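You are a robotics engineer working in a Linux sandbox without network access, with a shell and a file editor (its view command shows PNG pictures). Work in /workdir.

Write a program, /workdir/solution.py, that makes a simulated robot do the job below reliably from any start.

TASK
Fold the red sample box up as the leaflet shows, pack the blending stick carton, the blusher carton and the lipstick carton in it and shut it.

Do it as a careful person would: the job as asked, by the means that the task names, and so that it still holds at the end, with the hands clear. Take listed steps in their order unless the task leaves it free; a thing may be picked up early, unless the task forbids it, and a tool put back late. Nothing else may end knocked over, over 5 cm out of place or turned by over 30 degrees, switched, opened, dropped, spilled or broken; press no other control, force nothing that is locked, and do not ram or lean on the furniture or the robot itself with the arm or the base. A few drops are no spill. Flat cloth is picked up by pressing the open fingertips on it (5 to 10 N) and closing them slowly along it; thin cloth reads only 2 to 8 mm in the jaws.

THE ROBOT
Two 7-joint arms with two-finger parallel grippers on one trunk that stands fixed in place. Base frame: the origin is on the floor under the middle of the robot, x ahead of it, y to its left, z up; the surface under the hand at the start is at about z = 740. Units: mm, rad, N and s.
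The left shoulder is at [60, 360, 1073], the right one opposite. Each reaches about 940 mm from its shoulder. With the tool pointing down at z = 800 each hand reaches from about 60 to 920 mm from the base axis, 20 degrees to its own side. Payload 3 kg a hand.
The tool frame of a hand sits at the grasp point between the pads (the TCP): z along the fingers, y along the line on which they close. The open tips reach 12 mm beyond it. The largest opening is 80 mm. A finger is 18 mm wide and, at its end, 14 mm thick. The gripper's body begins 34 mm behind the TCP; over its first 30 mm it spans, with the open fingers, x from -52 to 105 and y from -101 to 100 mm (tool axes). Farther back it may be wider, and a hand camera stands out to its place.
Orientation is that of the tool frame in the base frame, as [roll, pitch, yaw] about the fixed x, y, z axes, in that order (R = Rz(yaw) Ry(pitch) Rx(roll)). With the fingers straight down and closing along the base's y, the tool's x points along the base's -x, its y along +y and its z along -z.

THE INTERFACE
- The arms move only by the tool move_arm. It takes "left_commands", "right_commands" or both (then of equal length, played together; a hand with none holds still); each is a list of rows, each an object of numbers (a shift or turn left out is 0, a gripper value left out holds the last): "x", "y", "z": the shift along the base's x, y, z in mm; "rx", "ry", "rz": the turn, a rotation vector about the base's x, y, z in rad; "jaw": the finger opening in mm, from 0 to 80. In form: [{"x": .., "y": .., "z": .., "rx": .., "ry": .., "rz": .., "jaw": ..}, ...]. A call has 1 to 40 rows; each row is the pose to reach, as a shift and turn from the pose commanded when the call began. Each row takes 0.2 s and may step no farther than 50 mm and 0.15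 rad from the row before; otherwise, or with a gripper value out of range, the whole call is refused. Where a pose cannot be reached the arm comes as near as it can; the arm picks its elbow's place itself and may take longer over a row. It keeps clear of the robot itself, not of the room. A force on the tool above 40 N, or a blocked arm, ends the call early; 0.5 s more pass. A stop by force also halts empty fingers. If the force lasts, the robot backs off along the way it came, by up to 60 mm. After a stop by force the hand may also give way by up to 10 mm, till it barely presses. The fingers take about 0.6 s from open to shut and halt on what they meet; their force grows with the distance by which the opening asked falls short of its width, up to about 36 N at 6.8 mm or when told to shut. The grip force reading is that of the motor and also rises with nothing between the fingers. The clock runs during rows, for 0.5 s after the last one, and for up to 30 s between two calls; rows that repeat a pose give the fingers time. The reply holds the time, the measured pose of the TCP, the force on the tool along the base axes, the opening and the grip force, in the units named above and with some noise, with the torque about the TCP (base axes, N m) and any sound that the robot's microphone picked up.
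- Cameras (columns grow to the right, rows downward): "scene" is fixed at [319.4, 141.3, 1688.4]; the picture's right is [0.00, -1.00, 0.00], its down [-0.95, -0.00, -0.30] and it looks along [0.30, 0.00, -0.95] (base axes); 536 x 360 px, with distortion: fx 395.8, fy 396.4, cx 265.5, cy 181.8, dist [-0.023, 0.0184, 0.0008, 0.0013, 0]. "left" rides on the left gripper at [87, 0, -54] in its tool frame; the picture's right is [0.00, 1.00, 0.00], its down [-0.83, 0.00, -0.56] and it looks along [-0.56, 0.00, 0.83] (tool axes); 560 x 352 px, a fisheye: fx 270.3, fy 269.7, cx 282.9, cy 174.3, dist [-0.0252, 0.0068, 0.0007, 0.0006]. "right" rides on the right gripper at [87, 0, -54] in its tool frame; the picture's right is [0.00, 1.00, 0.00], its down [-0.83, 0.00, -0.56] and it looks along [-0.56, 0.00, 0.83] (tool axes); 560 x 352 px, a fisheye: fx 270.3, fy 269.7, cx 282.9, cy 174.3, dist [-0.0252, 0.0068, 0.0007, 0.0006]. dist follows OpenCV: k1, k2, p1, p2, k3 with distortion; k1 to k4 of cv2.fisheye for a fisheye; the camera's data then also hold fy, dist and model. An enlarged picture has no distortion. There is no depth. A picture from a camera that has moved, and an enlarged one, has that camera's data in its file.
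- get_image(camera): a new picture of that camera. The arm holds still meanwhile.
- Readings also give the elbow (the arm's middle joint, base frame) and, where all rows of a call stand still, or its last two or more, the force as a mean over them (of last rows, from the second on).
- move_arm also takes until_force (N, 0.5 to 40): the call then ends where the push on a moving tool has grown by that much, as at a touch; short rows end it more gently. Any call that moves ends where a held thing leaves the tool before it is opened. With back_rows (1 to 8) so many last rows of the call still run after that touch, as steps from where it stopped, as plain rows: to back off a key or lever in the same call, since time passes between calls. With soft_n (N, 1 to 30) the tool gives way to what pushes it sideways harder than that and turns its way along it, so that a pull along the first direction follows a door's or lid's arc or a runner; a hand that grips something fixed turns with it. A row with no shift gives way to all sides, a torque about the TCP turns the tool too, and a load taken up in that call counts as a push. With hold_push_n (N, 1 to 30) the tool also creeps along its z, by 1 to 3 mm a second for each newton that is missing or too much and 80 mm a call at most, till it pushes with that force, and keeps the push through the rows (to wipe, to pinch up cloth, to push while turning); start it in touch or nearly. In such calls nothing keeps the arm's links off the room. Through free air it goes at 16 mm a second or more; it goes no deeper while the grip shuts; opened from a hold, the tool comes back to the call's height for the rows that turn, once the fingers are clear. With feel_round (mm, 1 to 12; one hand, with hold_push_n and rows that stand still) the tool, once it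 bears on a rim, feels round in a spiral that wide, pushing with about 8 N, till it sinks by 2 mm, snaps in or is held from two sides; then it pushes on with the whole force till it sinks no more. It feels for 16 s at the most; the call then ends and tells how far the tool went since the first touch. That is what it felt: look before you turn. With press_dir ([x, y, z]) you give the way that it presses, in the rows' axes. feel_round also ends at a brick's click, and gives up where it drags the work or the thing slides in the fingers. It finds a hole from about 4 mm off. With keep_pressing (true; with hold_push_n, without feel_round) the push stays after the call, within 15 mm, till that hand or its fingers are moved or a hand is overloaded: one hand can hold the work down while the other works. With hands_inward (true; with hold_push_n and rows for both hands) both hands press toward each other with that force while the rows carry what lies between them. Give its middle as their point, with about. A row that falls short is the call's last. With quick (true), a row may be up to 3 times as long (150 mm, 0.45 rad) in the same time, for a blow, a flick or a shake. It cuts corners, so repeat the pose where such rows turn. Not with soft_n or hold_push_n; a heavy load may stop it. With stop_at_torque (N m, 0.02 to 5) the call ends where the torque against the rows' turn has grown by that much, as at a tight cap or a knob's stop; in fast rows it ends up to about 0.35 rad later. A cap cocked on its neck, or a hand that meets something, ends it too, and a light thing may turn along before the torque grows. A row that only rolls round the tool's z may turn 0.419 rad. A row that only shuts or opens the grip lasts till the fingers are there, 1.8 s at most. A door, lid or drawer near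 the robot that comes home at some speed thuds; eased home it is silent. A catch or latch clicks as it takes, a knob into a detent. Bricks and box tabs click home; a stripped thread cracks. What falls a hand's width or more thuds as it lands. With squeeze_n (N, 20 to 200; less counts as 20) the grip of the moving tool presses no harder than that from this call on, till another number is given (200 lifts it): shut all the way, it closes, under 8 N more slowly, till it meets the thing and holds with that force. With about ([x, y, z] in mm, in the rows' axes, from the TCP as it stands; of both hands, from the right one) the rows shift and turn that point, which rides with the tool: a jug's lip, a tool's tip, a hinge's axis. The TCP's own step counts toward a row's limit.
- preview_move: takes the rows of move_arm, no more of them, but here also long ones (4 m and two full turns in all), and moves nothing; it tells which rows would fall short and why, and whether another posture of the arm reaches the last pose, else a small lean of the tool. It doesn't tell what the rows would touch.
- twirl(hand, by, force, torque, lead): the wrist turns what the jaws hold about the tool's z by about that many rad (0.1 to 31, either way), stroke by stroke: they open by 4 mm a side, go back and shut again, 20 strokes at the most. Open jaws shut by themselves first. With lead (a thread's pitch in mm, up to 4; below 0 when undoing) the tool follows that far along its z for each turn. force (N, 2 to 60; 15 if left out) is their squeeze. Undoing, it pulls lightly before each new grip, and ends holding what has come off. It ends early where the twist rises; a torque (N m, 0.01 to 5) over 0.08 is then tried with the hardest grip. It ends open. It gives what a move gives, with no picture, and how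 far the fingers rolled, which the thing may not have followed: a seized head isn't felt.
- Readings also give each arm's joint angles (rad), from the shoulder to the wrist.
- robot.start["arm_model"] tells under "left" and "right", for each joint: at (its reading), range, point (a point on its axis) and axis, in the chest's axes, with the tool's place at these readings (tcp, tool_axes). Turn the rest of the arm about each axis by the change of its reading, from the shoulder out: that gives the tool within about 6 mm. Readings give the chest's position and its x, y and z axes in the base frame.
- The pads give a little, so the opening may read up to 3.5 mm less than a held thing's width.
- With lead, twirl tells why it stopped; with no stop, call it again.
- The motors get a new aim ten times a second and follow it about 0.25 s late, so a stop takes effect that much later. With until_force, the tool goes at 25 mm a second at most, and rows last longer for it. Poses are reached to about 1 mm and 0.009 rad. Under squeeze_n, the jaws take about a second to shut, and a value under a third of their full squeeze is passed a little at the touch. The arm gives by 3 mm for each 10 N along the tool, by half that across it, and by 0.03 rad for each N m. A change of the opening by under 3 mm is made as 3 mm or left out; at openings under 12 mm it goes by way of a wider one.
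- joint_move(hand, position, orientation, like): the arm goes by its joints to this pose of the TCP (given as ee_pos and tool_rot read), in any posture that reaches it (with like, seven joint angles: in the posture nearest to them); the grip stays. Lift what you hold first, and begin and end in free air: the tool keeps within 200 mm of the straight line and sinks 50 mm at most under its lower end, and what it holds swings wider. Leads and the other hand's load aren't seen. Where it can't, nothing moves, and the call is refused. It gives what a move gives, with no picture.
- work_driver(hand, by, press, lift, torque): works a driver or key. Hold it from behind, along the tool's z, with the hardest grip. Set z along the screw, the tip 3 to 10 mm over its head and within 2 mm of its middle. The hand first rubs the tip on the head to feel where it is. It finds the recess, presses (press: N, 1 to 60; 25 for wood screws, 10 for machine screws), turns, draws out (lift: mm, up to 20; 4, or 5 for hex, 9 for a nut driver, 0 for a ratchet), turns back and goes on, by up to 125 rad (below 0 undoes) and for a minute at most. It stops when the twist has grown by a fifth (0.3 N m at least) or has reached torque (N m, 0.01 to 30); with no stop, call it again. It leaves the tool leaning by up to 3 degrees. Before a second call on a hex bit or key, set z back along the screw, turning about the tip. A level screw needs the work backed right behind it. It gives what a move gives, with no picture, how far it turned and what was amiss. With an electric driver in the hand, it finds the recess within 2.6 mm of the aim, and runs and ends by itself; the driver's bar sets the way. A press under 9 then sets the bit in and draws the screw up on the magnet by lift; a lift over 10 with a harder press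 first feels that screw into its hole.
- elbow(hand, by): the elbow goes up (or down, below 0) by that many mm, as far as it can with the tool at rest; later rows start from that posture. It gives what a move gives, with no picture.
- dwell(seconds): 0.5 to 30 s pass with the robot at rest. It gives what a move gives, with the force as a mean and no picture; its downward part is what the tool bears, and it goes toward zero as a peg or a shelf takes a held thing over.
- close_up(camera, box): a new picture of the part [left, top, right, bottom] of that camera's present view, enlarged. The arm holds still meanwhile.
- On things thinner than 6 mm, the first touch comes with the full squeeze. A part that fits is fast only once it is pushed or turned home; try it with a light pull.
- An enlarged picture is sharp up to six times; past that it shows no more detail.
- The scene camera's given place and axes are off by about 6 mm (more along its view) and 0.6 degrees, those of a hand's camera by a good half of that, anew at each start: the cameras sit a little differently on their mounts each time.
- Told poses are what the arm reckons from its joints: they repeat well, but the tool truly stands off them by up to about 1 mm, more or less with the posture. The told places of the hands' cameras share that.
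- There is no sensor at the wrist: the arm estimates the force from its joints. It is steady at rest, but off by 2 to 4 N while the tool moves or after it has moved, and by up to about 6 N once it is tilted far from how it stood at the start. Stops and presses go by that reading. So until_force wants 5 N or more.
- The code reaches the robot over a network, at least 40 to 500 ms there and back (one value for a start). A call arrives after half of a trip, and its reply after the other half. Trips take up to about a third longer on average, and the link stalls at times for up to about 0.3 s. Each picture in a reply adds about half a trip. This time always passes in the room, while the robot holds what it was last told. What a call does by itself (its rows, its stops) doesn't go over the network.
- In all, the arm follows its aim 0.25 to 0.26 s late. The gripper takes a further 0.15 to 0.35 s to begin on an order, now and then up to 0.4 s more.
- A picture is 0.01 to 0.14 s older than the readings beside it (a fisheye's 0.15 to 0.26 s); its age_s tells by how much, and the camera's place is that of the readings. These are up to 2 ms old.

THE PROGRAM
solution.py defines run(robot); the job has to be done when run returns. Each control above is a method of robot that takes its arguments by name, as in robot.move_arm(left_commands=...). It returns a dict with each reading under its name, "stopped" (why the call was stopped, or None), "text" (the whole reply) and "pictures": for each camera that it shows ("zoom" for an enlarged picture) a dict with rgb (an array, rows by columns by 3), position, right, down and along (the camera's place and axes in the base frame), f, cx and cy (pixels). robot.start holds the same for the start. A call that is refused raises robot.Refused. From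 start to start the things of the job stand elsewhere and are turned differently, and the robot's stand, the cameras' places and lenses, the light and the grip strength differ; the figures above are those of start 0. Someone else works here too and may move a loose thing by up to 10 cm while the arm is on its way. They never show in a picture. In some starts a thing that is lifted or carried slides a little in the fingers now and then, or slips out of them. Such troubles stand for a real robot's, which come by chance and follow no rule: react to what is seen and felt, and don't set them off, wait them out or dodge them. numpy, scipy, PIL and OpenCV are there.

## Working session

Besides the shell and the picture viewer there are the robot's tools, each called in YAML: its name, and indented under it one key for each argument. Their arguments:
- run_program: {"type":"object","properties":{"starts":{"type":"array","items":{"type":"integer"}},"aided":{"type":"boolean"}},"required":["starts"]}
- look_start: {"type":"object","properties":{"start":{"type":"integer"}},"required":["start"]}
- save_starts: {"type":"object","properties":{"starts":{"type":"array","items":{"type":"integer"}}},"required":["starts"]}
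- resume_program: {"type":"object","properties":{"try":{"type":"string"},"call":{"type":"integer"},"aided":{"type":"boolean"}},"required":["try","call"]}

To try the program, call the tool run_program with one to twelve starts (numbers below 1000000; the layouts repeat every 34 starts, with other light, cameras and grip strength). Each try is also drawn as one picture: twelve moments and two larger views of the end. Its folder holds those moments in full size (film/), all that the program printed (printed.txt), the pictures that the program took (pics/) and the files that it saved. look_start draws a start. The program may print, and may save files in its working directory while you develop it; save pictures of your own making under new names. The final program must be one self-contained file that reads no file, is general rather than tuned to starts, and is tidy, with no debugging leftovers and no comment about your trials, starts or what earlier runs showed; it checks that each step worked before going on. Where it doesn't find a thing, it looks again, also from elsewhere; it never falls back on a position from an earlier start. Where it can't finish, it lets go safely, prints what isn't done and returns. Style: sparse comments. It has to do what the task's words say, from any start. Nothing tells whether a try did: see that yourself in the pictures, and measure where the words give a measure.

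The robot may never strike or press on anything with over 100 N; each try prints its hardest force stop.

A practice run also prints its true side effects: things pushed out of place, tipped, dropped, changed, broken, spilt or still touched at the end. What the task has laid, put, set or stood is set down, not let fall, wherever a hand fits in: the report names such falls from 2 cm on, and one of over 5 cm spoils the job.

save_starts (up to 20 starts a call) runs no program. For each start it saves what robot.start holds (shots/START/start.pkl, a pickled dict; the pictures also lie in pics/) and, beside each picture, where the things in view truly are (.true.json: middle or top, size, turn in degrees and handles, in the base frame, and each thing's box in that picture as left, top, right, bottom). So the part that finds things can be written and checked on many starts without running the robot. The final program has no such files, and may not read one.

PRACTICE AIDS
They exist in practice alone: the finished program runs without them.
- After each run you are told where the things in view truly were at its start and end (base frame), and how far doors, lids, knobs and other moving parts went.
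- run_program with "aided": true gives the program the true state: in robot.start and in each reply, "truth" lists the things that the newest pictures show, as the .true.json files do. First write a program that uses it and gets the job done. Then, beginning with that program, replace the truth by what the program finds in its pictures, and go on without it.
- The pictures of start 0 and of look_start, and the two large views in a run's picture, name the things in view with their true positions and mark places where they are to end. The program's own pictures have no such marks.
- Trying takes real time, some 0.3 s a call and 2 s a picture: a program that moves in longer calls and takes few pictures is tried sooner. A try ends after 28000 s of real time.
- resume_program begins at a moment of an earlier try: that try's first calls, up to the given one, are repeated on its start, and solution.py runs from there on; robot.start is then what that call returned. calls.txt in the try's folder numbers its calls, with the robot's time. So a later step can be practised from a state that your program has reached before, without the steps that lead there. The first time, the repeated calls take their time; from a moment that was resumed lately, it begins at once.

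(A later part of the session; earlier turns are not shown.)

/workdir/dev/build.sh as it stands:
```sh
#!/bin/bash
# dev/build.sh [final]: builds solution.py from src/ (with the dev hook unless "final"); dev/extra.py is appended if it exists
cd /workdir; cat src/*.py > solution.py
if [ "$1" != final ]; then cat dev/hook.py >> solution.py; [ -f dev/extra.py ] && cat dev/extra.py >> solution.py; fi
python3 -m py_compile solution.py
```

```bash
cd /workdir && cat src/f_fold.py src/g_job.py
```

```text
# ---------------------------------------------------------------- folding (poses are in the box frame)
# Card springs back by nearly half, so free panels are bent far past their place and held there a while.

def hold(hands, hand, spot, depth=6.5):
    """Presses flat card down with shut fingers; the arm's give sets the force."""
    R = tool(WORK_YAW[hand], 0, -25 if hand == 'right' else 25)
    hands.reach(hand, shut((*spot, 55), R))
    hands.one(hand, shut((*spot, 8), R), step=25)
    hands.one(hand, shut((*spot, CARD - depth), R), step=2.5)


def fold_over(hands, hand, at, length, now, peak):
    """Raises a panel by its edge with one pad and lays it over. at(distance from the crease, height) is the pad's pose."""
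    def edge(angle, r=length, push=0, below=0):
        return at((r - push) * cos(angle) + 1.4 * sin(angle), max(-2, 1.4 + r * sin(angle) - 1.4 * cos(angle) - below))

    hands.one(hand, at(length + 4, 6), step=25)
    if now < 8:
        # Friction lifts the edge until it slips; it then stays high enough for the pad to get a hold.
        hands.one(hand, at(length + 4, -2), at(length - 6, -2), *[edge(a, push=6) for a in np.linspace(0, 26, 7)], step=1.5)
        hands.one(hand, at(length + 7, length * sin(26)), at(length + 5, 6), step=8)
    hands.one(hand, at(length + 4, 0), at(length - 6, 0), *[edge(a, push=6, below=5) for a in np.linspace(12, 60, 7)], step=2.5)
    hands.one(hand, *[edge(a, length - 10) for a in np.arange(peak, 85, -10)[::-1]], step=4)
    hands.wait(8)
    hands.one(hand, at(8, length - 7), at(length - 10, length - 3), at(length - 10, length + 30), step=15)


def side_up(hands, box, s, peak):
    R = tool(-90, 2.7 * s)

    def at(out, z):
        return pad((s * (91.5 + out), 32, z), R, 60, s)

    hold(hands, 'right', (-35 * s, -34))
    hands.one('left', pad((s * 141, 100, 100), R, 60, s))
    hands.reach('left', at(49, 55), over=0)
    fold_over(hands, 'left', at, 43.2, box[named('side', s)], peak)
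    hands.move([moved(hands.pose('right'), z=60)], [pad((s * 120, 110, 80), R, 60, s)], step=15)


def take_side(hands, hand, s, y, lean):
    grip = V(s * 92.5, y, 31), tool(WORK_YAW[hand], 2 * s, lean), 40
    hands.reach(hand, moved(grip, z=45))
    hands.one(hand, grip, step=15)
    hands.one(hand, moved(grip, jaw=0), squeeze_n=200)


def leave_side(hands, hand):
    hands.one(hand, moved(hands.pose(hand), jaw=30))
    hands.rise(hand, 50, step=20)


def sweep_ear(hands, hand, s, peak):
    end = -1 if hand == 'right' else 1
    R = tool(WORK_YAW[hand], 0, 15 * end)

    def at(angle, z=20):
        off = 1.4 + 21.5 * abs(cos(angle)) + 10 * abs(sin(angle))
        return shut((s * (91.5 - 31 * sin(angle) + off * cos(angle)), end * (53.2 + 31 * cos(angle) + off * sin(angle)), z), R)

    hands.reach(hand, at(-55, 60))
    hands.one(hand, at(-55), step=20)
    hands.one(hand, *[at(a) for a in np.linspace(-55, peak, 15)], step=8)
    hands.wait(3)
    hands.one(hand, at(120), at(80), at(75, 65), step=15)


def front_ear_in(hands, box, s, peak):
    take_side(hands, 'left', s, 43, 23)
    sweep_ear(hands, 'right', s, peak)
    leave_side(hands, 'left')


def tip_over(hands, hand, crease, angle, at_top=None):
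    """Tips the box, held by a side, over one of its creases, so that the table bends the panel beyond."""
    p, R, _ = hands.pose(hand)
    pivot = V(0, crease, CARD / 2)
    way = [(pivot + T @ (p - pivot), T @ R, None) for T in map(Rx, np.linspace(0, -np.sign(crease) * angle, 10))]
    hands.one(hand, *way, turn=0.08, step=20)
    hands.wait(3)
    if at_top:
        at_top()
    hands.one(hand, *way[::-1], turn=0.1, step=20)
    leave_side(hands, hand)


def start_front_wall(hands, box, angle):
    hands.one('right', shut((0, -300, 190), tool(90, 0, -15)))
    take_side(hands, 'left', -1, -15, 18)
    tip_over(hands, 'left', -56.5, angle)


def front_wall_up(hands, box, hold_s):
    def at(y, z):
        return by((-9, 0, 9), (0, y, z), tool(90, 0, -25))

    hands.reach('right', at(-160, 50))
    hold(hands, 'left', (0, 44), 5.5)
    hands.one('right', at(-152, 11), step=15)
    hands.one('right', at(-137, 11), at(-131, 24), step=3)
    hands.one('right', at(-112, 49), at(-85, 62), at(-66, 60), at(-54, 57), step=5)
    hands.wait(hold_s)
    hands.one('right', at(-100, 60), at(-135, 66), at(-150, 100), step=15)
    hands.rise('left', 60)


def crease_wall_top(hands, box, hold_s):
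    """The upper of the two creases would give first; a grip across it makes the lower one give."""
    def at(wall, top, jaw, out=14):
        return V(0, -56.5, 1.4) + 43 * V(0, -cos(wall), sin(wall)) + out * V(0, -cos(top), sin(top)), tool(0, 0, top - 90), jaw

    hands.reach('right', at(58, 62, 44, 85), over=160)
    hold(hands, 'left', (0, 44), 5.5)
    hands.one('right', at(58, 62, 44, 25), step=15)
    hands.one('right', at(58, 62, 44), step=4)
    hands.one('right', at(58, 62, 0), squeeze_n=200)
    hands.one('right', at(54, 83, 0, 12), at(42, 87, 0, 13), at(22, 90, 0), turn=0.08, step=5)
    hands.wait(hold_s)
    hands.one('right', at(42, 84, 0), step=10)
    hands.one('right', at(42, 84, 30))
    hands.one('right', at(42, 80, 30, 75), step=15)
    hands.rise('left', 60)


def roll_inner_wall(hands, box):
    """One finger rolls the inner wall over; then both pinch the double wall until its tabs drop into the slots."""
    def at(y, z, lean=32, jaw=40, back=0.0):
        return by((0, jaw / 2 + back, 12), (0, y, z), tool(0, 0, -lean), jaw)

    def snug(y, z, lean, slack):
        return at(y, z, lean, (y + 57.9) / cos(lean) + slack)

    def pinch(lean):
        return by((0, 0, 12), (0, -52.5, 9), tool(0, 0, lean))

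    hands.reach('right', at(-112, 105, back=13.5), over=160)
    hold(hands, 'left', (0, 44), 5.5)
    hands.one('right', at(-108, 70, back=13.5), step=20)
    hands.one('right', *[at(y, z, back=13.5) for y, z in ((-88, 74), (-63, 81), (-41, 79))], step=6)
    hands.one('right', at(-25, 67, back=13.5), step=4)
    hands.one('right', at(-32.5, 52), at(-31, 43), step=3)
    hands.one('right', at(-31, 35, 28, 34), at(-34, 29, 28, 28), step=2, turn=0.04)
    hands.one('left', moved(hands.pose('left'), z=12), shut((0, 125, 70), tool(-90, 0, 25)), step=15)
    hands.one('right', snug(-31, 27, 20, 2), snug(-30, 22, 0, 1), snug(-31, 9, 0, 1), step=2.5, turn=0.06)
    hands.one('right', pinch(0), squeeze_n=200, step=1.5)
    for _ in range(10):
        hands.one('right', pinch(5), pinch(-3), pinch(0), turn=0.04)
        if hands.width('right') < 11.5:
            break
        hands.wait(2)
    hands.one('right', moved(hands.pose('right'), jaw=50))
    hands.rise('right', 60, step=20)


def back_ear_in(hands, box, s, peak):
    R = tool(90, 0, -20)
    hands.reach('right', shut((0, -50, 80), R))
    hands.one('right', shut((0, -47, 52), R), step=15)
    hands.one('right', shut((0, -47, 39.5), R), step=2.5)
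    sweep_ear(hands, 'left', s, peak)
    hands.rise('right', 40)


def wing_in(hands, box, s, peak):
    def at(out, z):
        over = np.clip((28 - out) / 28, 0, 1)
        return pad((s * (87 + out), 154 - 12 * over, z), tool(90, 2.7 * s, -10 * over), 60, s)

    hold(hands, 'left', (-30 * s, 193))
    hands.reach('right', at(41, 55))
    fold_over(hands, 'right', at, 35, box[named('wing', s)], peak)
    hands.move([moved(hands.pose('right'), y=-40, z=60)], [moved(hands.pose('left'), z=60)], step=15)


def start_flap(hands, box, angle):
    def let_go():
        hands.one('left', moved(hands.pose('left'), z=10), shut((0, 262, 45), tool(-90, 0, 25)), step=15)

    hold(hands, 'left', (-10, 217), 5)
    take_side(hands, 'right', -1, 20, -28)
    tip_over(hands, 'right', 203, angle, let_go)


def flap_in(hands, box, y):
    """The flap is left at about 60 degrees: its spring against the inner wall is what keeps the lid shut."""
    def at(y, z):
        return by((-9, 0, 9), (35, y, z), tool(-90, 0, 20))

    hands.reach('left', at(250, 40))
    hold(hands, 'right', (-20, 140), 5.8)
    hands.one('left', at(245, 9), step=15)
    hands.one('left', at(232, 9), at(225, 14), at(213, 20), step=2.5)
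    hands.one('left', at(y, 25), step=3)
    hands.wait(8)
    hands.one('left', at(225, 25), at(255, 60), step=15)
    hands.one('right', moved(hands.pose('right'), z=40), shut((0, 60, 120), tool(90, 0, -20)), step=20)


def start_back_wall(hands, box, angle):
    take_side(hands, 'right', -1, 20, -28)
    tip_over(hands, 'right', 56.5, angle)


def behind_lid(first, last):
    """The left hand's way as it pushes the straight back wall and lid from one angle to another."""
    way = []
    for a in np.linspace(first, last, 9):
        end = V(56.5 + 147 * cos(a) + 1.4 * sin(a), 1.4 + 147 * sin(a) - 1.4 * cos(a))
        way.append(by((-9, 0, 9), (0, *(end - 17 * V(cos(max(a, 65)), sin(max(a, 65))))), tool(-90, 0, 25)))
    return way


def back_wall_up(hands, box, hold_s):
    way = behind_lid(box['back wall'] - 2, 94)
    hold(hands, 'right', (0, -8), 5.5)
    hands.reach('left', moved(way[0], y=40, z=50), over=190)
    hands.one('left', moved(way[0], y=25), step=20)
    hands.one('left', *way, step=8)
    hands.wait(hold_s)
    way = behind_lid(90, 36)
    hands.one('left', *way, moved(way[-1], y=35), step=15)
    hands.rise('right', 70)


def on_lid(wall, lid, along, off=0.0):
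    """A point on the lid's outside, that far from its crease."""
    a, n = wall + lid, CARD / 2 + off
    return V(0, 56.5 + 43.2 * cos(wall) + along * cos(a) + n * sin(a), 1.4 + 43.2 * sin(wall) + along * sin(a) - n * cos(a))


def hold_front(hands):
    R = tool(90, 0, -40)
    hands.reach('right', shut((0, -60, 80), R))
    hands.one('right', shut((0, -60, 47), R), step=15)
    hands.one('right', shut((0, -60, 33), R), step=2)


def crease_lid(hands, box, peak):
    def at(wall, lid, along=75, off=0.5):
        return by((-8, 0, 10), on_lid(wall, lid, along, off), tool(-90, 0, 25))

    way = behind_lid(box['back wall'] - 4, 90)
    hold_front(hands)
    hands.reach('left', moved(way[0], y=35), over=210)
    hands.one('left', *way, at(90, 15, 83), at(90, 30, 78), at(90, 45), at(90, peak), step=8)
    hands.wait(4)
    hands.one('left', at(90, 45), at(90, 35), at(70, 30), at(45, 28, off=15), step=15)
    hands.rise('right', 50)


def shut_lid(hands, box):
    """The left hand brings the lid down from its crease while the right one guides the flap in behind the front wall."""
    def heel(wall, lid, off=0):
        return by((-8, 0, 10), on_lid(wall, lid, 10, off), tool(-90, 0, 43))

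    def on_crease(lid):
        return by((-2, 0, 12), (0, 57.6, 39.1), tool(-90, 0, 90 - lid))

    def on_flap(lid, flap, off=0.0, along=20):
        a, n = lid + flap, 2.2 + off
        point = 0, 56.5 - 103.2 * sin(lid) - along * sin(a) + n * cos(a), 44.6 + 103.2 * cos(lid) + along * cos(a) + n * sin(a)
        return by((-7.5, 0, 10.5), point, tool(90, 0, -8))

    hold_front(hands)
    hands.reach('left', moved(heel(45, 36, 12), y=45, z=30), over=210)
    hands.one('left', heel(45, 36, 12), step=20)
    hands.one('left', heel(50, 37), heel(70, 37), heel(90, 40), step=4)
    hands.one('left', on_crease(48), step=2)
    hands.one('right', shut((0, -68, 55), tool(90, 0, -40)), shut((0, -120, 85), tool(90, 0, -25)), step=10)
    hands.one('right', on_flap(45, 60, 15, 70), on_flap(36, 60, 5), step=20)
    hands.one('right', on_flap(45, 60), on_flap(56, 62), step=4)
    steps = (58, 75, -0.5), (61, 90, -1), (65, 105, -1.5), (71, 106, -1.5), (76, 104, -1.5)
    hands.move([on_flap(*s) for s in steps], [on_crease(s[0]) for s in steps], step=2.5)
    off = moved(hands.pose('right'), y=-20, z=3)
    hands.one('right', off, moved(off, z=37), step=5)
    hands.one('right', shut((0, -27, 85), tool(90, 0, -15)), step=10)
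    hands.one('right', shut((0, -32, 42), tool(90, 0, -15)), step=3)
    hands.wait(5)
    hands.rise('right', 40, step=4)
    hands.rise('left', 40, step=4)


def named(panel, s):
    return panel + ('+' if s > 0 else '-')


# ---------------------------------------------------------------- the job

LOOK = {'right': (V(0, -95, 200), tool(90, 0, -10), 80), 'left': (V(0, 185, 215), tool(-90, 0, 10), 80)}
# name: place in the box, the hand's yaw there (None: its working yaw)
PACKING = {'blending stick': (-40, 3, None), 'blusher': (7, 9, 0), 'lipstick': (46, 3, None)}


class Job:
    def __init__(self, robot):
        self.hands = Hands(robot)
        self.blue, self.mount = {}, {}
        self.box, self.cartons = None, {}
        self.table = self.station = None
        self.to_do = ['fold the box', *[f'pack the {name} carton' for name in CARTONS], 'shut the box']

    # ------------------------------------------------------------ seeing

    def see(self, *cameras):
        self.hands.wait(0.5)
        views = []
        for camera in cameras:
            picture = self.hands.call('get_image', camera=camera)['pictures'][camera]
            views.append(View(camera, picture, self.blue.get(camera), self.mount.get(camera, np.zeros(6))))
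            self.blue.setdefault(camera, views[-1].blue)
        return views

    def look_round(self, shift=0):
        """Pictures of the whole table from three poses of each hand."""
        hands, views = self.hands, []
        hands.frame()
        self.lift(260)
        for x, y, z, yaw in ((470, 400, 340, 90), (570, 170, 300, 90), (530, 230, 330, 0)):
            poses = [(V(x + shift, s * (y + shift), z), tool(-s * yaw), 80) for s in (-1, 1)]
            hands.move([poses[0]], [poses[1]], step=45, turn=0.145)
            if not views:
                hands.reach('right', poses[0])
                hands.reach('left', poses[1])
                views += self.see('scene')
            views += self.see('right', 'left')
        return views

    def survey(self):
        for shift in (0, -50, 40):
            views = self.look_round(shift)
            self.box, self.table = find_blank(views), Table(views)
            spotted = {name: spot_carton(views, name, self.table.top) for name in CARTONS}
            if self.box and all(spotted.values()):
                self.mount = {v.camera: v.mount for v in views}
                self.cartons = {name: fit_carton(views[1:], c)[0] for name, c in spotted.items()}
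                self.table.mark_obstacles(self.box, self.cartons.values())
                self.station = self.table.station()
                return
        raise GiveUp('the blank or a carton was not found')

    def lift(self, height=190):
        poses = [self.hands.pose(hand) for hand in SHOULDER]
        if min(p[0][2] for p in poses) < height - 1:
            self.hands.move(*[[moved(p, z=max(0, height - p[0][2]))] for p in poses])

    def look(self, scan=None):
        """Brings the hands over the box, measures it and sets the work frame on it."""
        hands, box = self.hands, self.box
        self.lift()
        for x, z in ((0, 0), (30, 60), (-40, 100)):
            if abs(wrap(box['yaw'])) < 20:
                hands.frame(box['x'], box['y'], box['yaw'])
            else:
                hands.frame(*(V(box['x'], box['y'] - 45) + (Rz(box['yaw']) @ V(0, 40, 0))[:2]))
            hands.move(*[[moved(LOOK[hand], x=x, z=z)] for hand in SHOULDER], step=45, turn=0.145)
            box, quality = find_box(self.see('right', 'left'), self.box, scan or {})
            if quality > 0.6:
                self.box = box
                hands.frame(box['x'], box['y'], box['yaw'])
                return quality
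            box = self.box
        raise GiveUp('the box does not look as it should')

    # ------------------------------------------------------------ the box

    def back_off(self):
        """After a stop: lets go and draws both hands outward and up."""
        hands = self.hands
        hands.carrying = False
        for hand in SHOULDER:
            if 1 < hands.width(hand) < 62:
                hands.one(hand, moved(hands.pose(hand), jaw=hands.width(hand) + 14))
        hands.move([moved(hands.pose('right'), y=-10, z=60)], [moved(hands.pose('left'), y=10, z=60)], step=10)

    def square(self):
        """Slides and turns the box to the station under two pressing fingertips."""
        hands = self.hands
        flat = self.box['side+'] < 30
        middle, radius = (TURN_POINT, 105) if flat else (V(0, 80, 0), 85)
        for _ in range(14):
            box = self.box
            start = V(box['x'], box['y'], 0) + Rz(box['yaw']) @ middle
            shift, turn = V(*self.station, 0) + middle - start, -wrap(box['yaw'])
            if abs(turn) < 3 and abs(shift[0]) < 7 and abs(shift[1]) < 20:
                return
            turn = 0 if np.linalg.norm(shift) > 45 else np.clip(turn * 1.3, -60, 60)

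            def poses(t, z):
                at, arm = start + shift * t + (0, 0, z), Rz(turn * (t - 0.5)) @ V(0, radius, 0)
                return shut(at - arm, tool(90, 0, -10)), shut(at + arm, tool(-90, 0, 10))

            hands.frame()
            try:
                for hand, pose in zip(SHOULDER, poses(0, 60)):
                    hands.reach(hand, pose)
                hands.move(*zip(poses(0, 8)), step=25)
                hands.move(*zip(poses(0, 1)), step=2.5)
                hands.move(*zip(*[poses(t, 1) for t in np.linspace(0, 1, 7)[1:]]), step=6)
                hands.move(*zip(poses(1, 40)), step=15)
                yaw = box['yaw'] + turn * 0.8
                x, y, _ = start + shift * 0.9 - Rz(yaw) @ middle
                self.box = {**box, 'x': x, 'y': y, 'yaw': yaw}
            except Stopped:
                self.back_off()
            self.look()
        raise GiveUp('the blank could not be laid square')

    def step(self, act, wanted, settings, expected=None):
        """Does a step, with one setting after another, until the creases named are in their ranges."""
        for setting in settings:
            if self.box['back wall'] < 5:
                self.square()
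            try:
                act(self.hands, self.box, *setting)
                self.box.update(expected or {})
            except Stopped:
                self.back_off()
            self.look({name: np.arange(-40 if 'ear' in name else 0, 116, 2.0) for name in wanted})
            if all(low <= self.box[name] <= high for name, (low, high) in wanted.items()):
                return
        raise GiveUp('the ' + ' and '.join(wanted).strip('+-') + ' would not stay in place')

    def fold(self):
        self.square()
        for s in (1, -1):
            self.step(side_up, {named('side', s): (80, 100)}, [(s, 158)] * 3 + [(s, 162)] * 2,
                      {named('front ear', s): -20, named('back ear', s): -20})
        for s in (1, -1):
            self.step(front_ear_in, {named('front ear', s): (75, 115)}, [(s, 170)] * 3)
        self.step(start_front_wall, {'front wall': (9, 90)}, [(44,), (50,), (55,)])
        self.step(front_wall_up, {'front wall': (38, 90)}, [(4,), (8,), (12,)])
        self.step(crease_wall_top, {'front wall': (25, 90), 'wall top': (12, 90)}, [(3,), (6,)], {'front wall': 45, 'wall top': 30})
        self.step(roll_inner_wall, {'front wall': (83, 100)}, [()] * 3, {'front wall': 90, 'wall top': 80, 'inner wall': 99})
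        for s in (1, -1):
            self.step(back_ear_in, {named('back ear', s): (75, 115)}, [(s, 170)] * 3)
        for s in (1, -1):
            self.step(wing_in, {named('wing', s): (90, 110)}, [(s, 165)] * 3 + [(s, 170)] * 2)
        self.step(start_flap, {'flap': (14, 90)}, [(50,), (55,), (60,)])
        self.step(flap_in, {'flap': (50, 80)}, [(198,), (195,), (192,)])
        self.step(start_back_wall, {'back wall': (9, 90)}, [(42,), (48,), (54,)])
        self.step(back_wall_up, {'back wall': (34, 90)}, [(1,), (5,), (10,)])

    def close(self):
        self.step(crease_lid, {'back wall': (30, 90), 'lid': (20, 90)}, [(61,), (70,)], {'back wall': 46, 'lid': 32})
        self.step(shut_lid, {'back wall': (80, 100), 'lid': (80, 105)}, [()] * 4, {'back wall': 88, 'lid': 93, 'flap': 87})

    # ------------------------------------------------------------ the cartons

    def hand_for(self, carton):
        return min(SHOULDER, key=lambda hand: np.linalg.norm(SHOULDER[hand] - (carton['x'], carton['y'])))

    def grip_pose(self, hand, carton):
        """The hand's pose on a carton: across its width, with the most room, leaning out where the arm is short."""
        spot, square = V(carton['x'], carton['y']), carton['size'][0] == carton['size'][1]
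        middle = WORK_YAW[hand] / 2
        yaws = [middle + wrap(carton['yaw'] + turn - middle, 180) for turn in ((0, 90) if square else (0,))]
        others = distance_to(area(*[corners(c) for c in self.cartons.values() if c['name'] != carton['name']]))
        fingers = V(*[(x, s * (carton['size'][1] / 2 + 26)) for x in (-9, 9) for s in (-1, 1)])
        yaw = max(yaws, key=lambda yaw: min(self.table.hand_room(spot, yaw)[0], least(others, spot, fingers, yaw)[0], 15)
                  - 0.02 * abs(yaw - middle))
        out = spot - SHOULDER[hand]
        lean = np.clip((np.linalg.norm(out) - 775) / 3.5, 0, 25)
        return V(*spot, carton['z'] + 19), tool(yaw, *(-lean * unit(out))), min(80, carton['size'][1] + 24)

    def make_way(self, hand):
        """Takes the other hand up to its own side."""
        other = 'left' if hand == 'right' else 'right'
        self.hands.frame()
        self.lift()
        self.hands.one(other, (V(470, SHOULDER[other][1], 280), tool(WORK_YAW[other]), 80), step=45, turn=0.145)

    def refind(self, name):
        for shift in (0, -50, 40):
            views = self.look_round(shift)
            carton = spot_carton(views, name, self.table.top)
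            if carton:
                self.cartons[name] = fit_carton(views[1:], carton)[0]
                return
        raise GiveUp(f'the {name} carton was lost from sight')

    def pick(self, name):
        """Returns the hand that has lifted the carton."""
        hands = self.hands
        for _ in range(7):
            hand = self.hand_for(self.cartons[name])
            self.make_way(hand)
            aimed = self.grip_pose(hand, self.cartons[name])
            hands.one(hand, moved(aimed, z=170), moved(aimed, z=95), step=45, turn=0.145)
            carton, quality = fit_carton(self.see(hand), self.cartons[name])
            if quality < 0.45:
                self.refind(name)
                continue
            self.cartons[name] = carton
            grip = self.grip_pose(hand, carton)
            if np.linalg.norm(grip[0] - aimed[0]) > 20 or np.trace(grip[1] @ aimed[1].T) < 2.8:
                continue
            hands.one(hand, moved(grip, z=95), moved(grip, z=30), step=25)
            if hands.one(hand, grip, until_force=8, step=5):
                continue
            hands.one(hand, moved(grip, jaw=0), squeeze_n=20)
            hands.wait(0.5)
            if abs(hands.width(hand) - carton['size'][1]) < 6:
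                hands.carrying = True
                return hand, grip
            hands.one(hand, grip)
        raise GiveUp(f'the {name} carton could not be gripped')

    def put(self, name, target, clear, slide=None):
        """Picks a carton up and sets it down at target(hand), which gives x, y, z and the hand's yaw.

        Returns whether it then lies there. clear is the height that it is carried at, slide a last shift along the ground.
        """
        hands = self.hands
        try:
            hand, grip = self.pick(name)
            x, y, z, yaw = target(hand)
            carton = self.cartons[name]
            across_grip = unit(grip[1][:, 1] * (1, 1, 0))
            pitch = np.degrees(np.arcsin(np.cross((0, 0, -1), grip[1][:, 2]) @ across_grip))
            down = V(x, y, z + 19), Rz(yaw) @ Ry(pitch) @ DOWN, None
            hands.one(hand, moved(hands.pose(hand), z=clear - carton['z']), step=15)
            hands.one(hand, moved(down, z=clear - z), step=25)
            self.cartons[name] = {**carton, 'x': x, 'y': y, 'z': z, 'yaw': yaw}
            if hands.width(hand) < carton['size'][1] - 7:
                raise Stopped('the carton slipped out')
            hands.one(hand, moved(down, z=2 if slide is not None else -1), until_force=6, step=5)
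            if slide is not None:
                hands.one(hand, moved(down, *slide, 2), step=4)
                hands.one(hand, moved(down, *slide, -1), until_force=6, step=2)
                self.cartons[name].update(x=x + slide[0], y=y + slide[1])
            hands.carrying = False
            hands.one(hand, moved(hands.pose(hand), jaw=carton['size'][1] + 5))
            hands.one(hand, moved(hands.pose(hand), z=45), step=10)
            hands.one(hand, moved(hands.pose(hand), z=50, jaw=80))
        except Stopped:
            self.back_off()
            self.refind(name)
            return False
        seen, quality = fit_carton(self.see(hand), self.cartons[name])
        if quality < 0.45:
            self.refind(name)
            return False
        self.cartons[name] = seen
        return True

    def clear_space(self):
        """Sets aside the cartons that lie where the blank is turned and folded."""
        for _ in range(9):
            zone = work_area(*self.station) | swept_area(self.box, *self.station)
            name = next((n for n, c in self.cartons.items() if (zone & area(corners(c))).any()), None)
            if name is None:
                return
            taken = footprint(self.box) | area(*[corners(c) for n, c in self.cartons.items() if n != name])

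            def place(hand):
                found = self.table.parking(self.cartons[name], hand, zone, taken)
                if not found:
                    raise GiveUp(f'there is no room to set the {name} carton aside')
                return found[0], found[1], 0.0, found[2]

            self.put(name, place, 35)
        raise GiveUp('the cartons could not be set aside')

    def in_box(self, name):
        box = self.box
        at = (corners(self.cartons[name]) - (box['x'], box['y'], TABLE)) @ Rz(box['yaw'])
        return abs(at[:, 0]).max() < 81 and -41 < at[:, 1].min() and at[:, 1].max() < 50

    def pack(self, name):
        x, y, yaw = PACKING[name]

        def place(hand):
            at = V(self.box['x'], self.box['y'], 0) + Rz(self.box['yaw']) @ V(x, y, 0)
            return at[0], at[1], CARD, self.box['yaw'] + (WORK_YAW[hand] if yaw is None else yaw)

        for _ in range(4):
            # The blusher shoves the blending stick outward, which makes room for the fingers on the lipstick.
            slide = (Rz(self.box['yaw']) @ V(-20, 0, 0))[:2] if name == 'blusher' else None
            self.put(name, place, 62, slide)
            self.look()
            if self.in_box(name):
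                return
        raise GiveUp(f'the {name} carton does not lie in the box')

    def work(self):
        self.survey()
        self.clear_space()
        self.look()
        self.fold()
        self.to_do.pop(0)
        for name in CARTONS:
            self.pack(name)
            self.to_do.pop(0)
        self.close()
        self.to_do.pop(0)


def run(robot):
    job = Job(robot)
    try:
        job.work()
    except (GiveUp, Stopped) as why:
        print(f'Not done: {", ".join(job.to_do)} ({why}).')
        try:
            job.back_off()
            job.lift()
        except Stopped as again:
            print(f'The hands could not be drawn clear ({again}).')
```

```bash
cd /workdir
rm -f dev/extra.py; dev/build.sh; nproc
```

```text
2
```

run_program:
  starts: [30]
  aided: true

```text
start 30: the program crashed; ended at 901 s after 576 calls; force stops 0; side effects: none; picture: runs/051_start30/film.png
truly, at the start (base frame, mm): red sample box middle [597.0, -58.0, 741.0], turned -93.0 degrees; blending stick carton middle [604.0, 255.0, 750.0], turned -19.0 degrees; red sample box inside top [599.0, -58.0, 743.0], turned -93.0 degrees; blusher carton middle [673.0, -306.0, 749.0], turned -168.0 degrees; lipstick carton middle [579.0, -345.0, 751.0], turned 42.0 degrees; red sample box left front ear middle [523.0, 59.0, 741.0], turned to -0.0 degrees (shut 90.0, open 0.0); red sample box left side middle [603.0, 55.0, 741.0], turned to 0.0 degrees (shut 90.0, open 0.0); gold applicator head middle [607.0, 344.0, 762.0], turned -78.0 degrees; red sample box right front ear middle [511.0, -167.0, 741.0], turned to -0.0 degrees (shut 90.0, open 0.0); red sample box left back ear middle [680.0, 51.0, 741.0], turned to 0.0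 degrees (shut 90.0, open 0.0); red sample box right side middle [592.0, -171.0, 741.0], turned to 0.0 degrees (shut 90.0, open 0.0); gold applicator head middle [688.0, 347.0, 762.0], turned -96.0 degrees; gold applicator head middle [605.0, 408.0, 762.0], turned -91.0 degrees; red sample box front wall middle [519.0, -54.0, 741.0], turned to -0.0 degrees (shut 90.0, open 0.0); red sample box wall top middle [494.0, -53.0, 741.0], turned to -0.0 degrees (shut 90.0, open 0.0); red sample box left lid wing middle [756.0, 36.0, 741.0], turned to 0.0 degrees (shut 90.0, open 0.0)
truly, at the end (base frame, mm): red sample box middle [475.0, -297.0, 741.0], turned -1.0 degrees; blending stick carton middle [495.0, -77.0, 750.0], turned -93.0 degrees; red sample box inside top [475.0, -295.0, 743.0], turned -1.0 degrees; blusher carton middle [673.0, -306.0, 749.0], turned -168.0 degrees; lipstick carton middle [762.0, -359.0, 751.0], turned 0.0 degrees; red sample box lid flap middle [478.0, -136.0, 856.0], turned to 59.0 degrees (shut 90.0, open 0.0); red sample box right lid wing middle [563.0, -180.0, 818.0], turned to 94.1 degrees (shut 90.0, open 0.0); red sample box lid middle [477.0, -170.0, 805.0], turned to 0.9 degrees (shut 90.0, open 0.0); red sample box left lid wing middle [391.0, -177.0, 818.0], turned to 93.6 degrees (shut 90.0, open 0.0); red sample box right back ear middle [544.0, -244.0, 764.0], turned to 88.3 degrees (shut 90.0, open 0.0); red sample box wall top middle [474.0, -350.0, 785.0], turned to 81.1 degrees (shut 90.0, open 0.0); red sample box right side middle [567.0, -298.0, 763.0], turned to 88.5 degrees (shut 90.0, open 0.0); red sample box back wall middle [477.0, -224.0, 756.0], turned to 41.5 degrees (shut 90.0, open 0.0); red sample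 box right front ear middle [539.0, -351.0, 764.0], turned to 89.8 degrees (shut 90.0, open 0.0); red sample box left back ear middle [409.0, -242.0, 763.0], turned to 89.1 degrees (shut 90.0, open 0.0); red sample box inner wall middle [475.0, -347.0, 764.0], turned to 97.8 degrees (shut 90.0, open 0.0)
truly, parts that move: red sample box left front ear turns from 90 (shut) to 0 (open) degrees: -0 at the start, -34.3 to 158.1 on the way, 89.5 at the end; red sample box left side turns from 90 (shut) to 0 (open) degrees: 0 at the start, 0 to 148.1 on the way, 88.6 at the end; red sample box right front ear turns from 90 (shut) to 0 (open) degrees: -0 at the start, -27.9 to 155.5 on the way, 89.8 at the end; red sample box left back ear turns from 90 (shut) to 0 (open) degrees: 0 at the start, -34.3 to 157.8 on the way, 89.1 at the end; red sample box right side turns from 90 (shut) to 0 (open) degrees: 0 at the start, 0 to 146.4 on the way, 88.5 at the end; red sample box front wall turns from 90 (shut) to 0 (open) degrees: -0 at the start, -0.1 to 90.9 on the way, 89.4 at the end; red sample box wall top turns from 90 (shut) to 0 (open) degrees: -0 at the start, -0 to 98.4 on the way, 81.1 at the end; red sample box left lid wing turns from 90 (shut) to 0 (open) degrees: 0 at the start, 0 to 157.8 on the way, 93.6 at the end
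/17
214 front_wall_up q0.97 (-0,4,359) fw=53/50
234 crease_wall_top q0.99 (1,3,359) fw=43/42 wt=30/30
  STOP 245 roll_inner_wall:793 stopped in row 6 (right hand): the held thing left the tool; the comma
  STOP 248 roll_inner_wall:795 stopped in row 13 (right hand): the held thing left the tool; the comm
258 roll_inner_wall q0.99 (1,3,359) fw=89/90
  T 262 back_ear_in:810 ['heard: click, click']
274 back_ear_in q0.99 (2,3,359) rbe=90
290 back_ear_in q0.99 (2,3,359) lbe=91
309 wing_in q0.99 (-4,2,357) rlw=96/94
328 wing_in q0.99 (4,-1,359) llw=96/94
347 start_flap q0.99 (3,-2,358) lf=30/25
364 flap_in q0.99 (3,-2,358) lf=63/59
378 start_back_wall q0.98 (2,-4,357) bw=16
394 back_wall_up q0.99 (2,-3,357) bw=42
410 put blendin True (-38,6,267) err 0,-1,-0 z0
415 pack q0.98 (-58,-217,359)
419 refind blending stick
442 refind blending stick
465 refind blending stick
488 refind blending stick
511 refind blending stick
534 refind blending stick
557 refind blending stick
Not done: pack the blending stick carton, pack the blusher carton, pack the lipstick carton, shut the box (the blending stick carton could not be gripped).
Traceback (most recent call last):
  File "solution.py", line 1252, in run
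    job.work()
    ~~~~~~~~^^
  File "solution.py", line 1243, in work
    self.pack(name)
    ~~~~~~~~~^^^^^^
  File "solution.py", line 1230, in pack
    self.put(name, place, 62, slide)
    ~~~~~~~~^^^^^^^^^^^^^^^^^^^^^^^^
  File "solution.py", line 1298, in _p
    ok=_put(self,name,*a); c=self.cartons[name]; t=_T.get(name+' carton')
  File "solution.py", line 1166, in put
    hand, grip = self.pick(name)
                 ~~~~~~~~~^^^^^^
  File "solution.py", line 1157, in pick
    raise GiveUp(f'the {name} carton could not be gripped')
<run_path>.GiveUp: the blending stick carton could not be gripped

During handling of the above exception, another exception occurred:

Traceback (most recent call last):
  File "solution.py", line 1256, in run
    job.back_off()
    ~~~~~~~~~~~~^^
  File "solution.py", line 1022, in back_off
    if 1 < hands.width(hand) < 62:
           ~~~~~~~~~~~^^^^^^
  File "solution.py", line 571, in width
    return self.reading[hand + '_gripper_width']
           ~~~~~~~~~~~~^^^^^^^^^^^^^^^^^^^^^^^^^
KeyError: 'right_gripper_width'
```

```bash
cd /workdir && head -30 runs/051_start30/printed.txt; ls runs/051_start30 | head -20; ls runs/051_start30/pics | wc -l; sed -n 393,420p runs/051_start30/calls.txt | cut -c1-220
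```

```text
34 put blendin True (41,312,-90) err 1,-1,-0 z0
51 put lipstic True (166,-300,0) err 0,1,0 z0
56 work q0.99 (65,21,267)
69 square q0.98 (-11,20,267)
82 square q0.99 (-18,8,311)
95 square q0.99 (-8,0,352)
108 square q1.00 (-0,-0,359)
128 side_up q0.94 (-2,1,360) rs=88/86 rfe=-20/-12 rbe=-19/-12
148 side_up q0.93 (-0,2,359) ls=89/87 rfe=-20/-12
165 front_ear_in q0.97 (-1,3,358) rfe=90/89
182 front_ear_in q0.99 (-0,5,359) lfe=91/90
197 start_front_wall q0.98 (-1,3,359) fw=19/17
214 front_wall_up q0.97 (-0,4,359) fw=53/50
234 crease_wall_top q0.99 (1,3,359) fw=43/42 wt=30/30
  STOP 245 roll_inner_wall:793 stopped in row 6 (right hand): the held thing left the tool; the comma
  STOP 248 roll_inner_wall:795 stopped in row 13 (right hand): the held thing left the tool; the comm
258 roll_inner_wall q0.99 (1,3,359) fw=89/90
  T 262 back_ear_in:810 ['heard: click, click']
274 back_ear_in q0.99 (2,3,359) rbe=90
290 back_ear_in q0.99 (2,3,359) lbe=91
309 wing_in q0.99 (-4,2,357) rlw=96/94
328 wing_in q0.99 (4,-1,359) llw=96/94
347 start_flap q0.99 (3,-2,358) lf=30/25
364 flap_in q0.99 (3,-2,358) lf=63/59
378 start_back_wall q0.98 (2,-4,357) bw=16
394 back_wall_up q0.99 (2,-3,357) bw=42
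410 put blendin True (-38,6,267) err 0,-1,-0 z0
415 pack q0.98 (-58,-217,359)
419 refind blending stick
442 refind blending stick
calls.txt
film
film.png
log.jsonl
pics
printed.txt
solution.py
state_108.pkl
state_128.pkl
state_148.pkl
state_165.pkl
state_182.pkl
state_197.pkl
state_214.pkl
state_234.pkl
state_258.pkl
state_274.pkl
state_290.pkl
state_309.pkl
state_328.pkl
232
393 696.0 s get_image
394 696.1 s get_image
395 699.3 s move_arm
396 701.2 s move_arm
397 702.3 s dwell
398 702.4 s get_image
399 703.8 s move_arm
400 705.6 s move_arm
401 707.3 s move_arm
402 708.3 s dwell
403 709.9 s move_arm
404 713.5 s move_arm
405 716.6 s move_arm
406 717.8 s move_arm
407 719.4 s move_arm
408 720.9 s move_arm
409 721.9 s dwell
410 722.0 s get_image
411 723.1 s move_arm
412 724.6 s move_arm
413 725.7 s dwell
414 725.8 s get_image
415 725.9 s get_image
416 728.4 s move_arm
417 730.0 s move_arm
418 731.1 s dwell
419 731.1 s get_image
420 732.6 s move_arm
```

View /workdir/runs/051_start30/film.png

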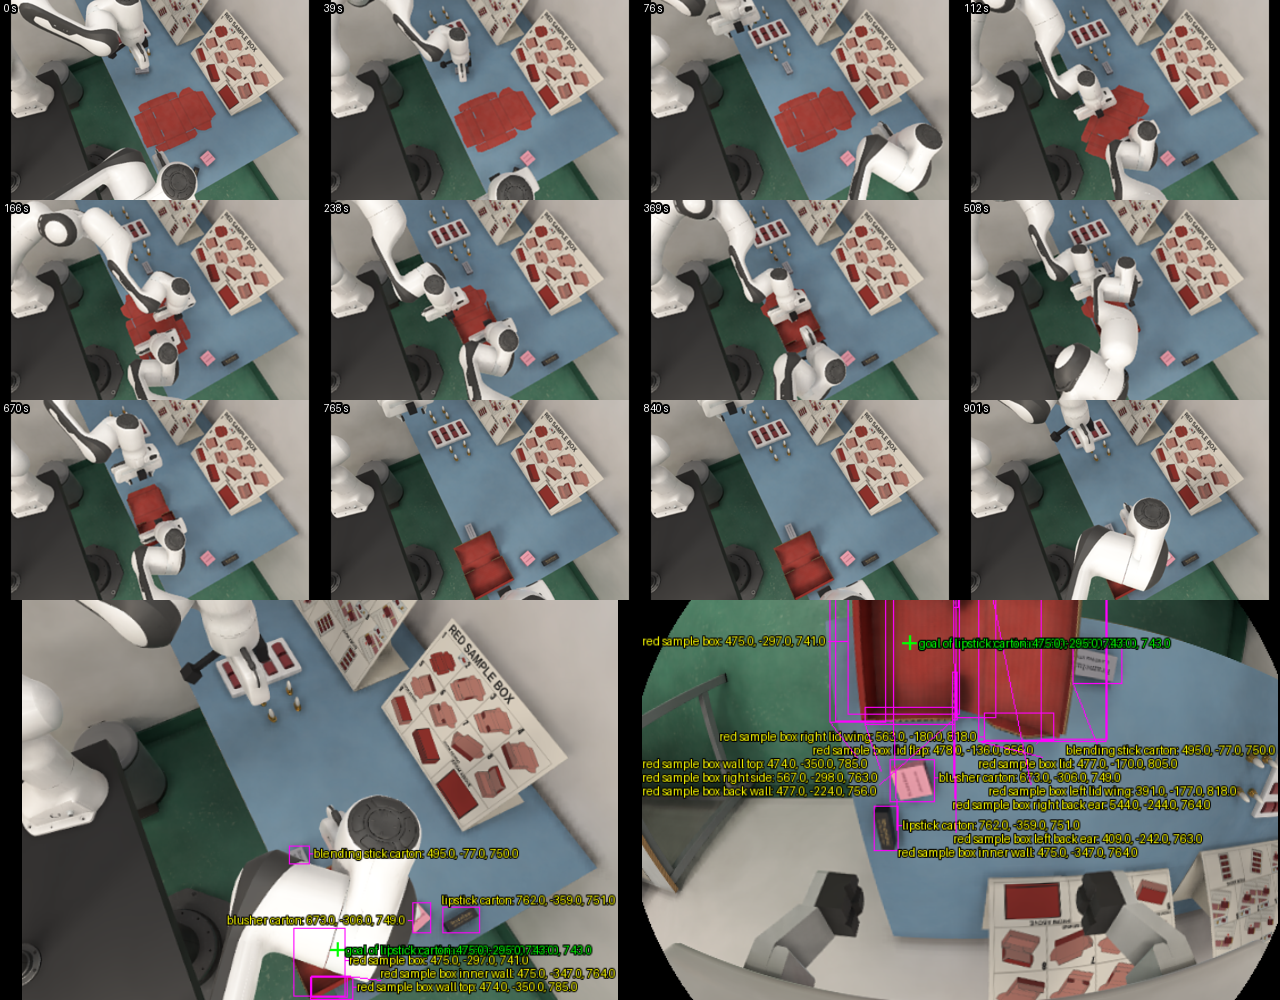

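```bash
cd /workdir && python3 - <<'EOF'
import json
for l in open('runs/051_start30/log.jsonl'):
    r=json.loads(l)
    if 402<=r['n']<=410:
        t=r['truth']; t=t['things'] if isinstance(t,dict) else t
        b=[x['centre'] for x in (t or []) if x['name']=='red sample box']
        print(r['n'],r['tag'],r.get('left_ee_pos'),r.get('left_wrist_force'),r.get('left_gripper_width'),b)
EOF
grep -n "reading" src/*.py | head -20
```

```text
402 pick:1152 [636.6, 252.4, 759.6] [0.0, -0.1, -0.4] 33.1 [[534.0, -84.0, 741.0]]
403 put:1172 [636.1, 252.5, 821.3] [0.4, 1.0, -0.6] 33.1 [[534.0, -84.0, 741.0]]
404 put:1173 [493.9, -78.2, 821.0] [1.1, 0.7, -0.8] 33.1 [[479.0, -284.0, 741.0]]
405 put:1177 [492.9, -77.8, 761.1] [0.4, -0.6, 0.1] 33.1 [[475.0, -297.0, 741.0]]
406 put:1183 [493.9, -78.5, 761.2] [1.1, -0.1, 1.4] 39.1 [[475.0, -297.0, 741.0]]
407 put:1184 [493.3, -78.2, 805.3] [0.8, 0.3, 0.2] 39.1 [[475.0, -297.0, 741.0]]
408 put:1185 [493.2, -78.4, 856.3] [0.4, -0.1, -0.5] 80.0 [[475.0, -297.0, 741.0]]
409 put:1190 [493.2, -78.4, 856.2] [0.4, -0.1, -0.6] 80.0 [[475.0, -297.0, 741.0]]
410 put:1190 None None None [[475.0, -297.0, 741.0]]
src/e_hands.py:38:        self.robot, self.reading = robot, robot.start
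src/e_hands.py:47:        return V(*self.reading[hand + '_ee_pos']), Rotation.from_euler('xyz', self.reading[hand + '_tool_rot']).as_matrix()
src/e_hands.py:50:        return self.reading[hand + '_gripper_width']
src/e_hands.py:58:            self.reading = getattr(self.robot, control)(**arguments)
src/e_hands.py:61:        return self.reading
src/e_hands.py:125:            raise Stopped(self.reading['stopped'])
```

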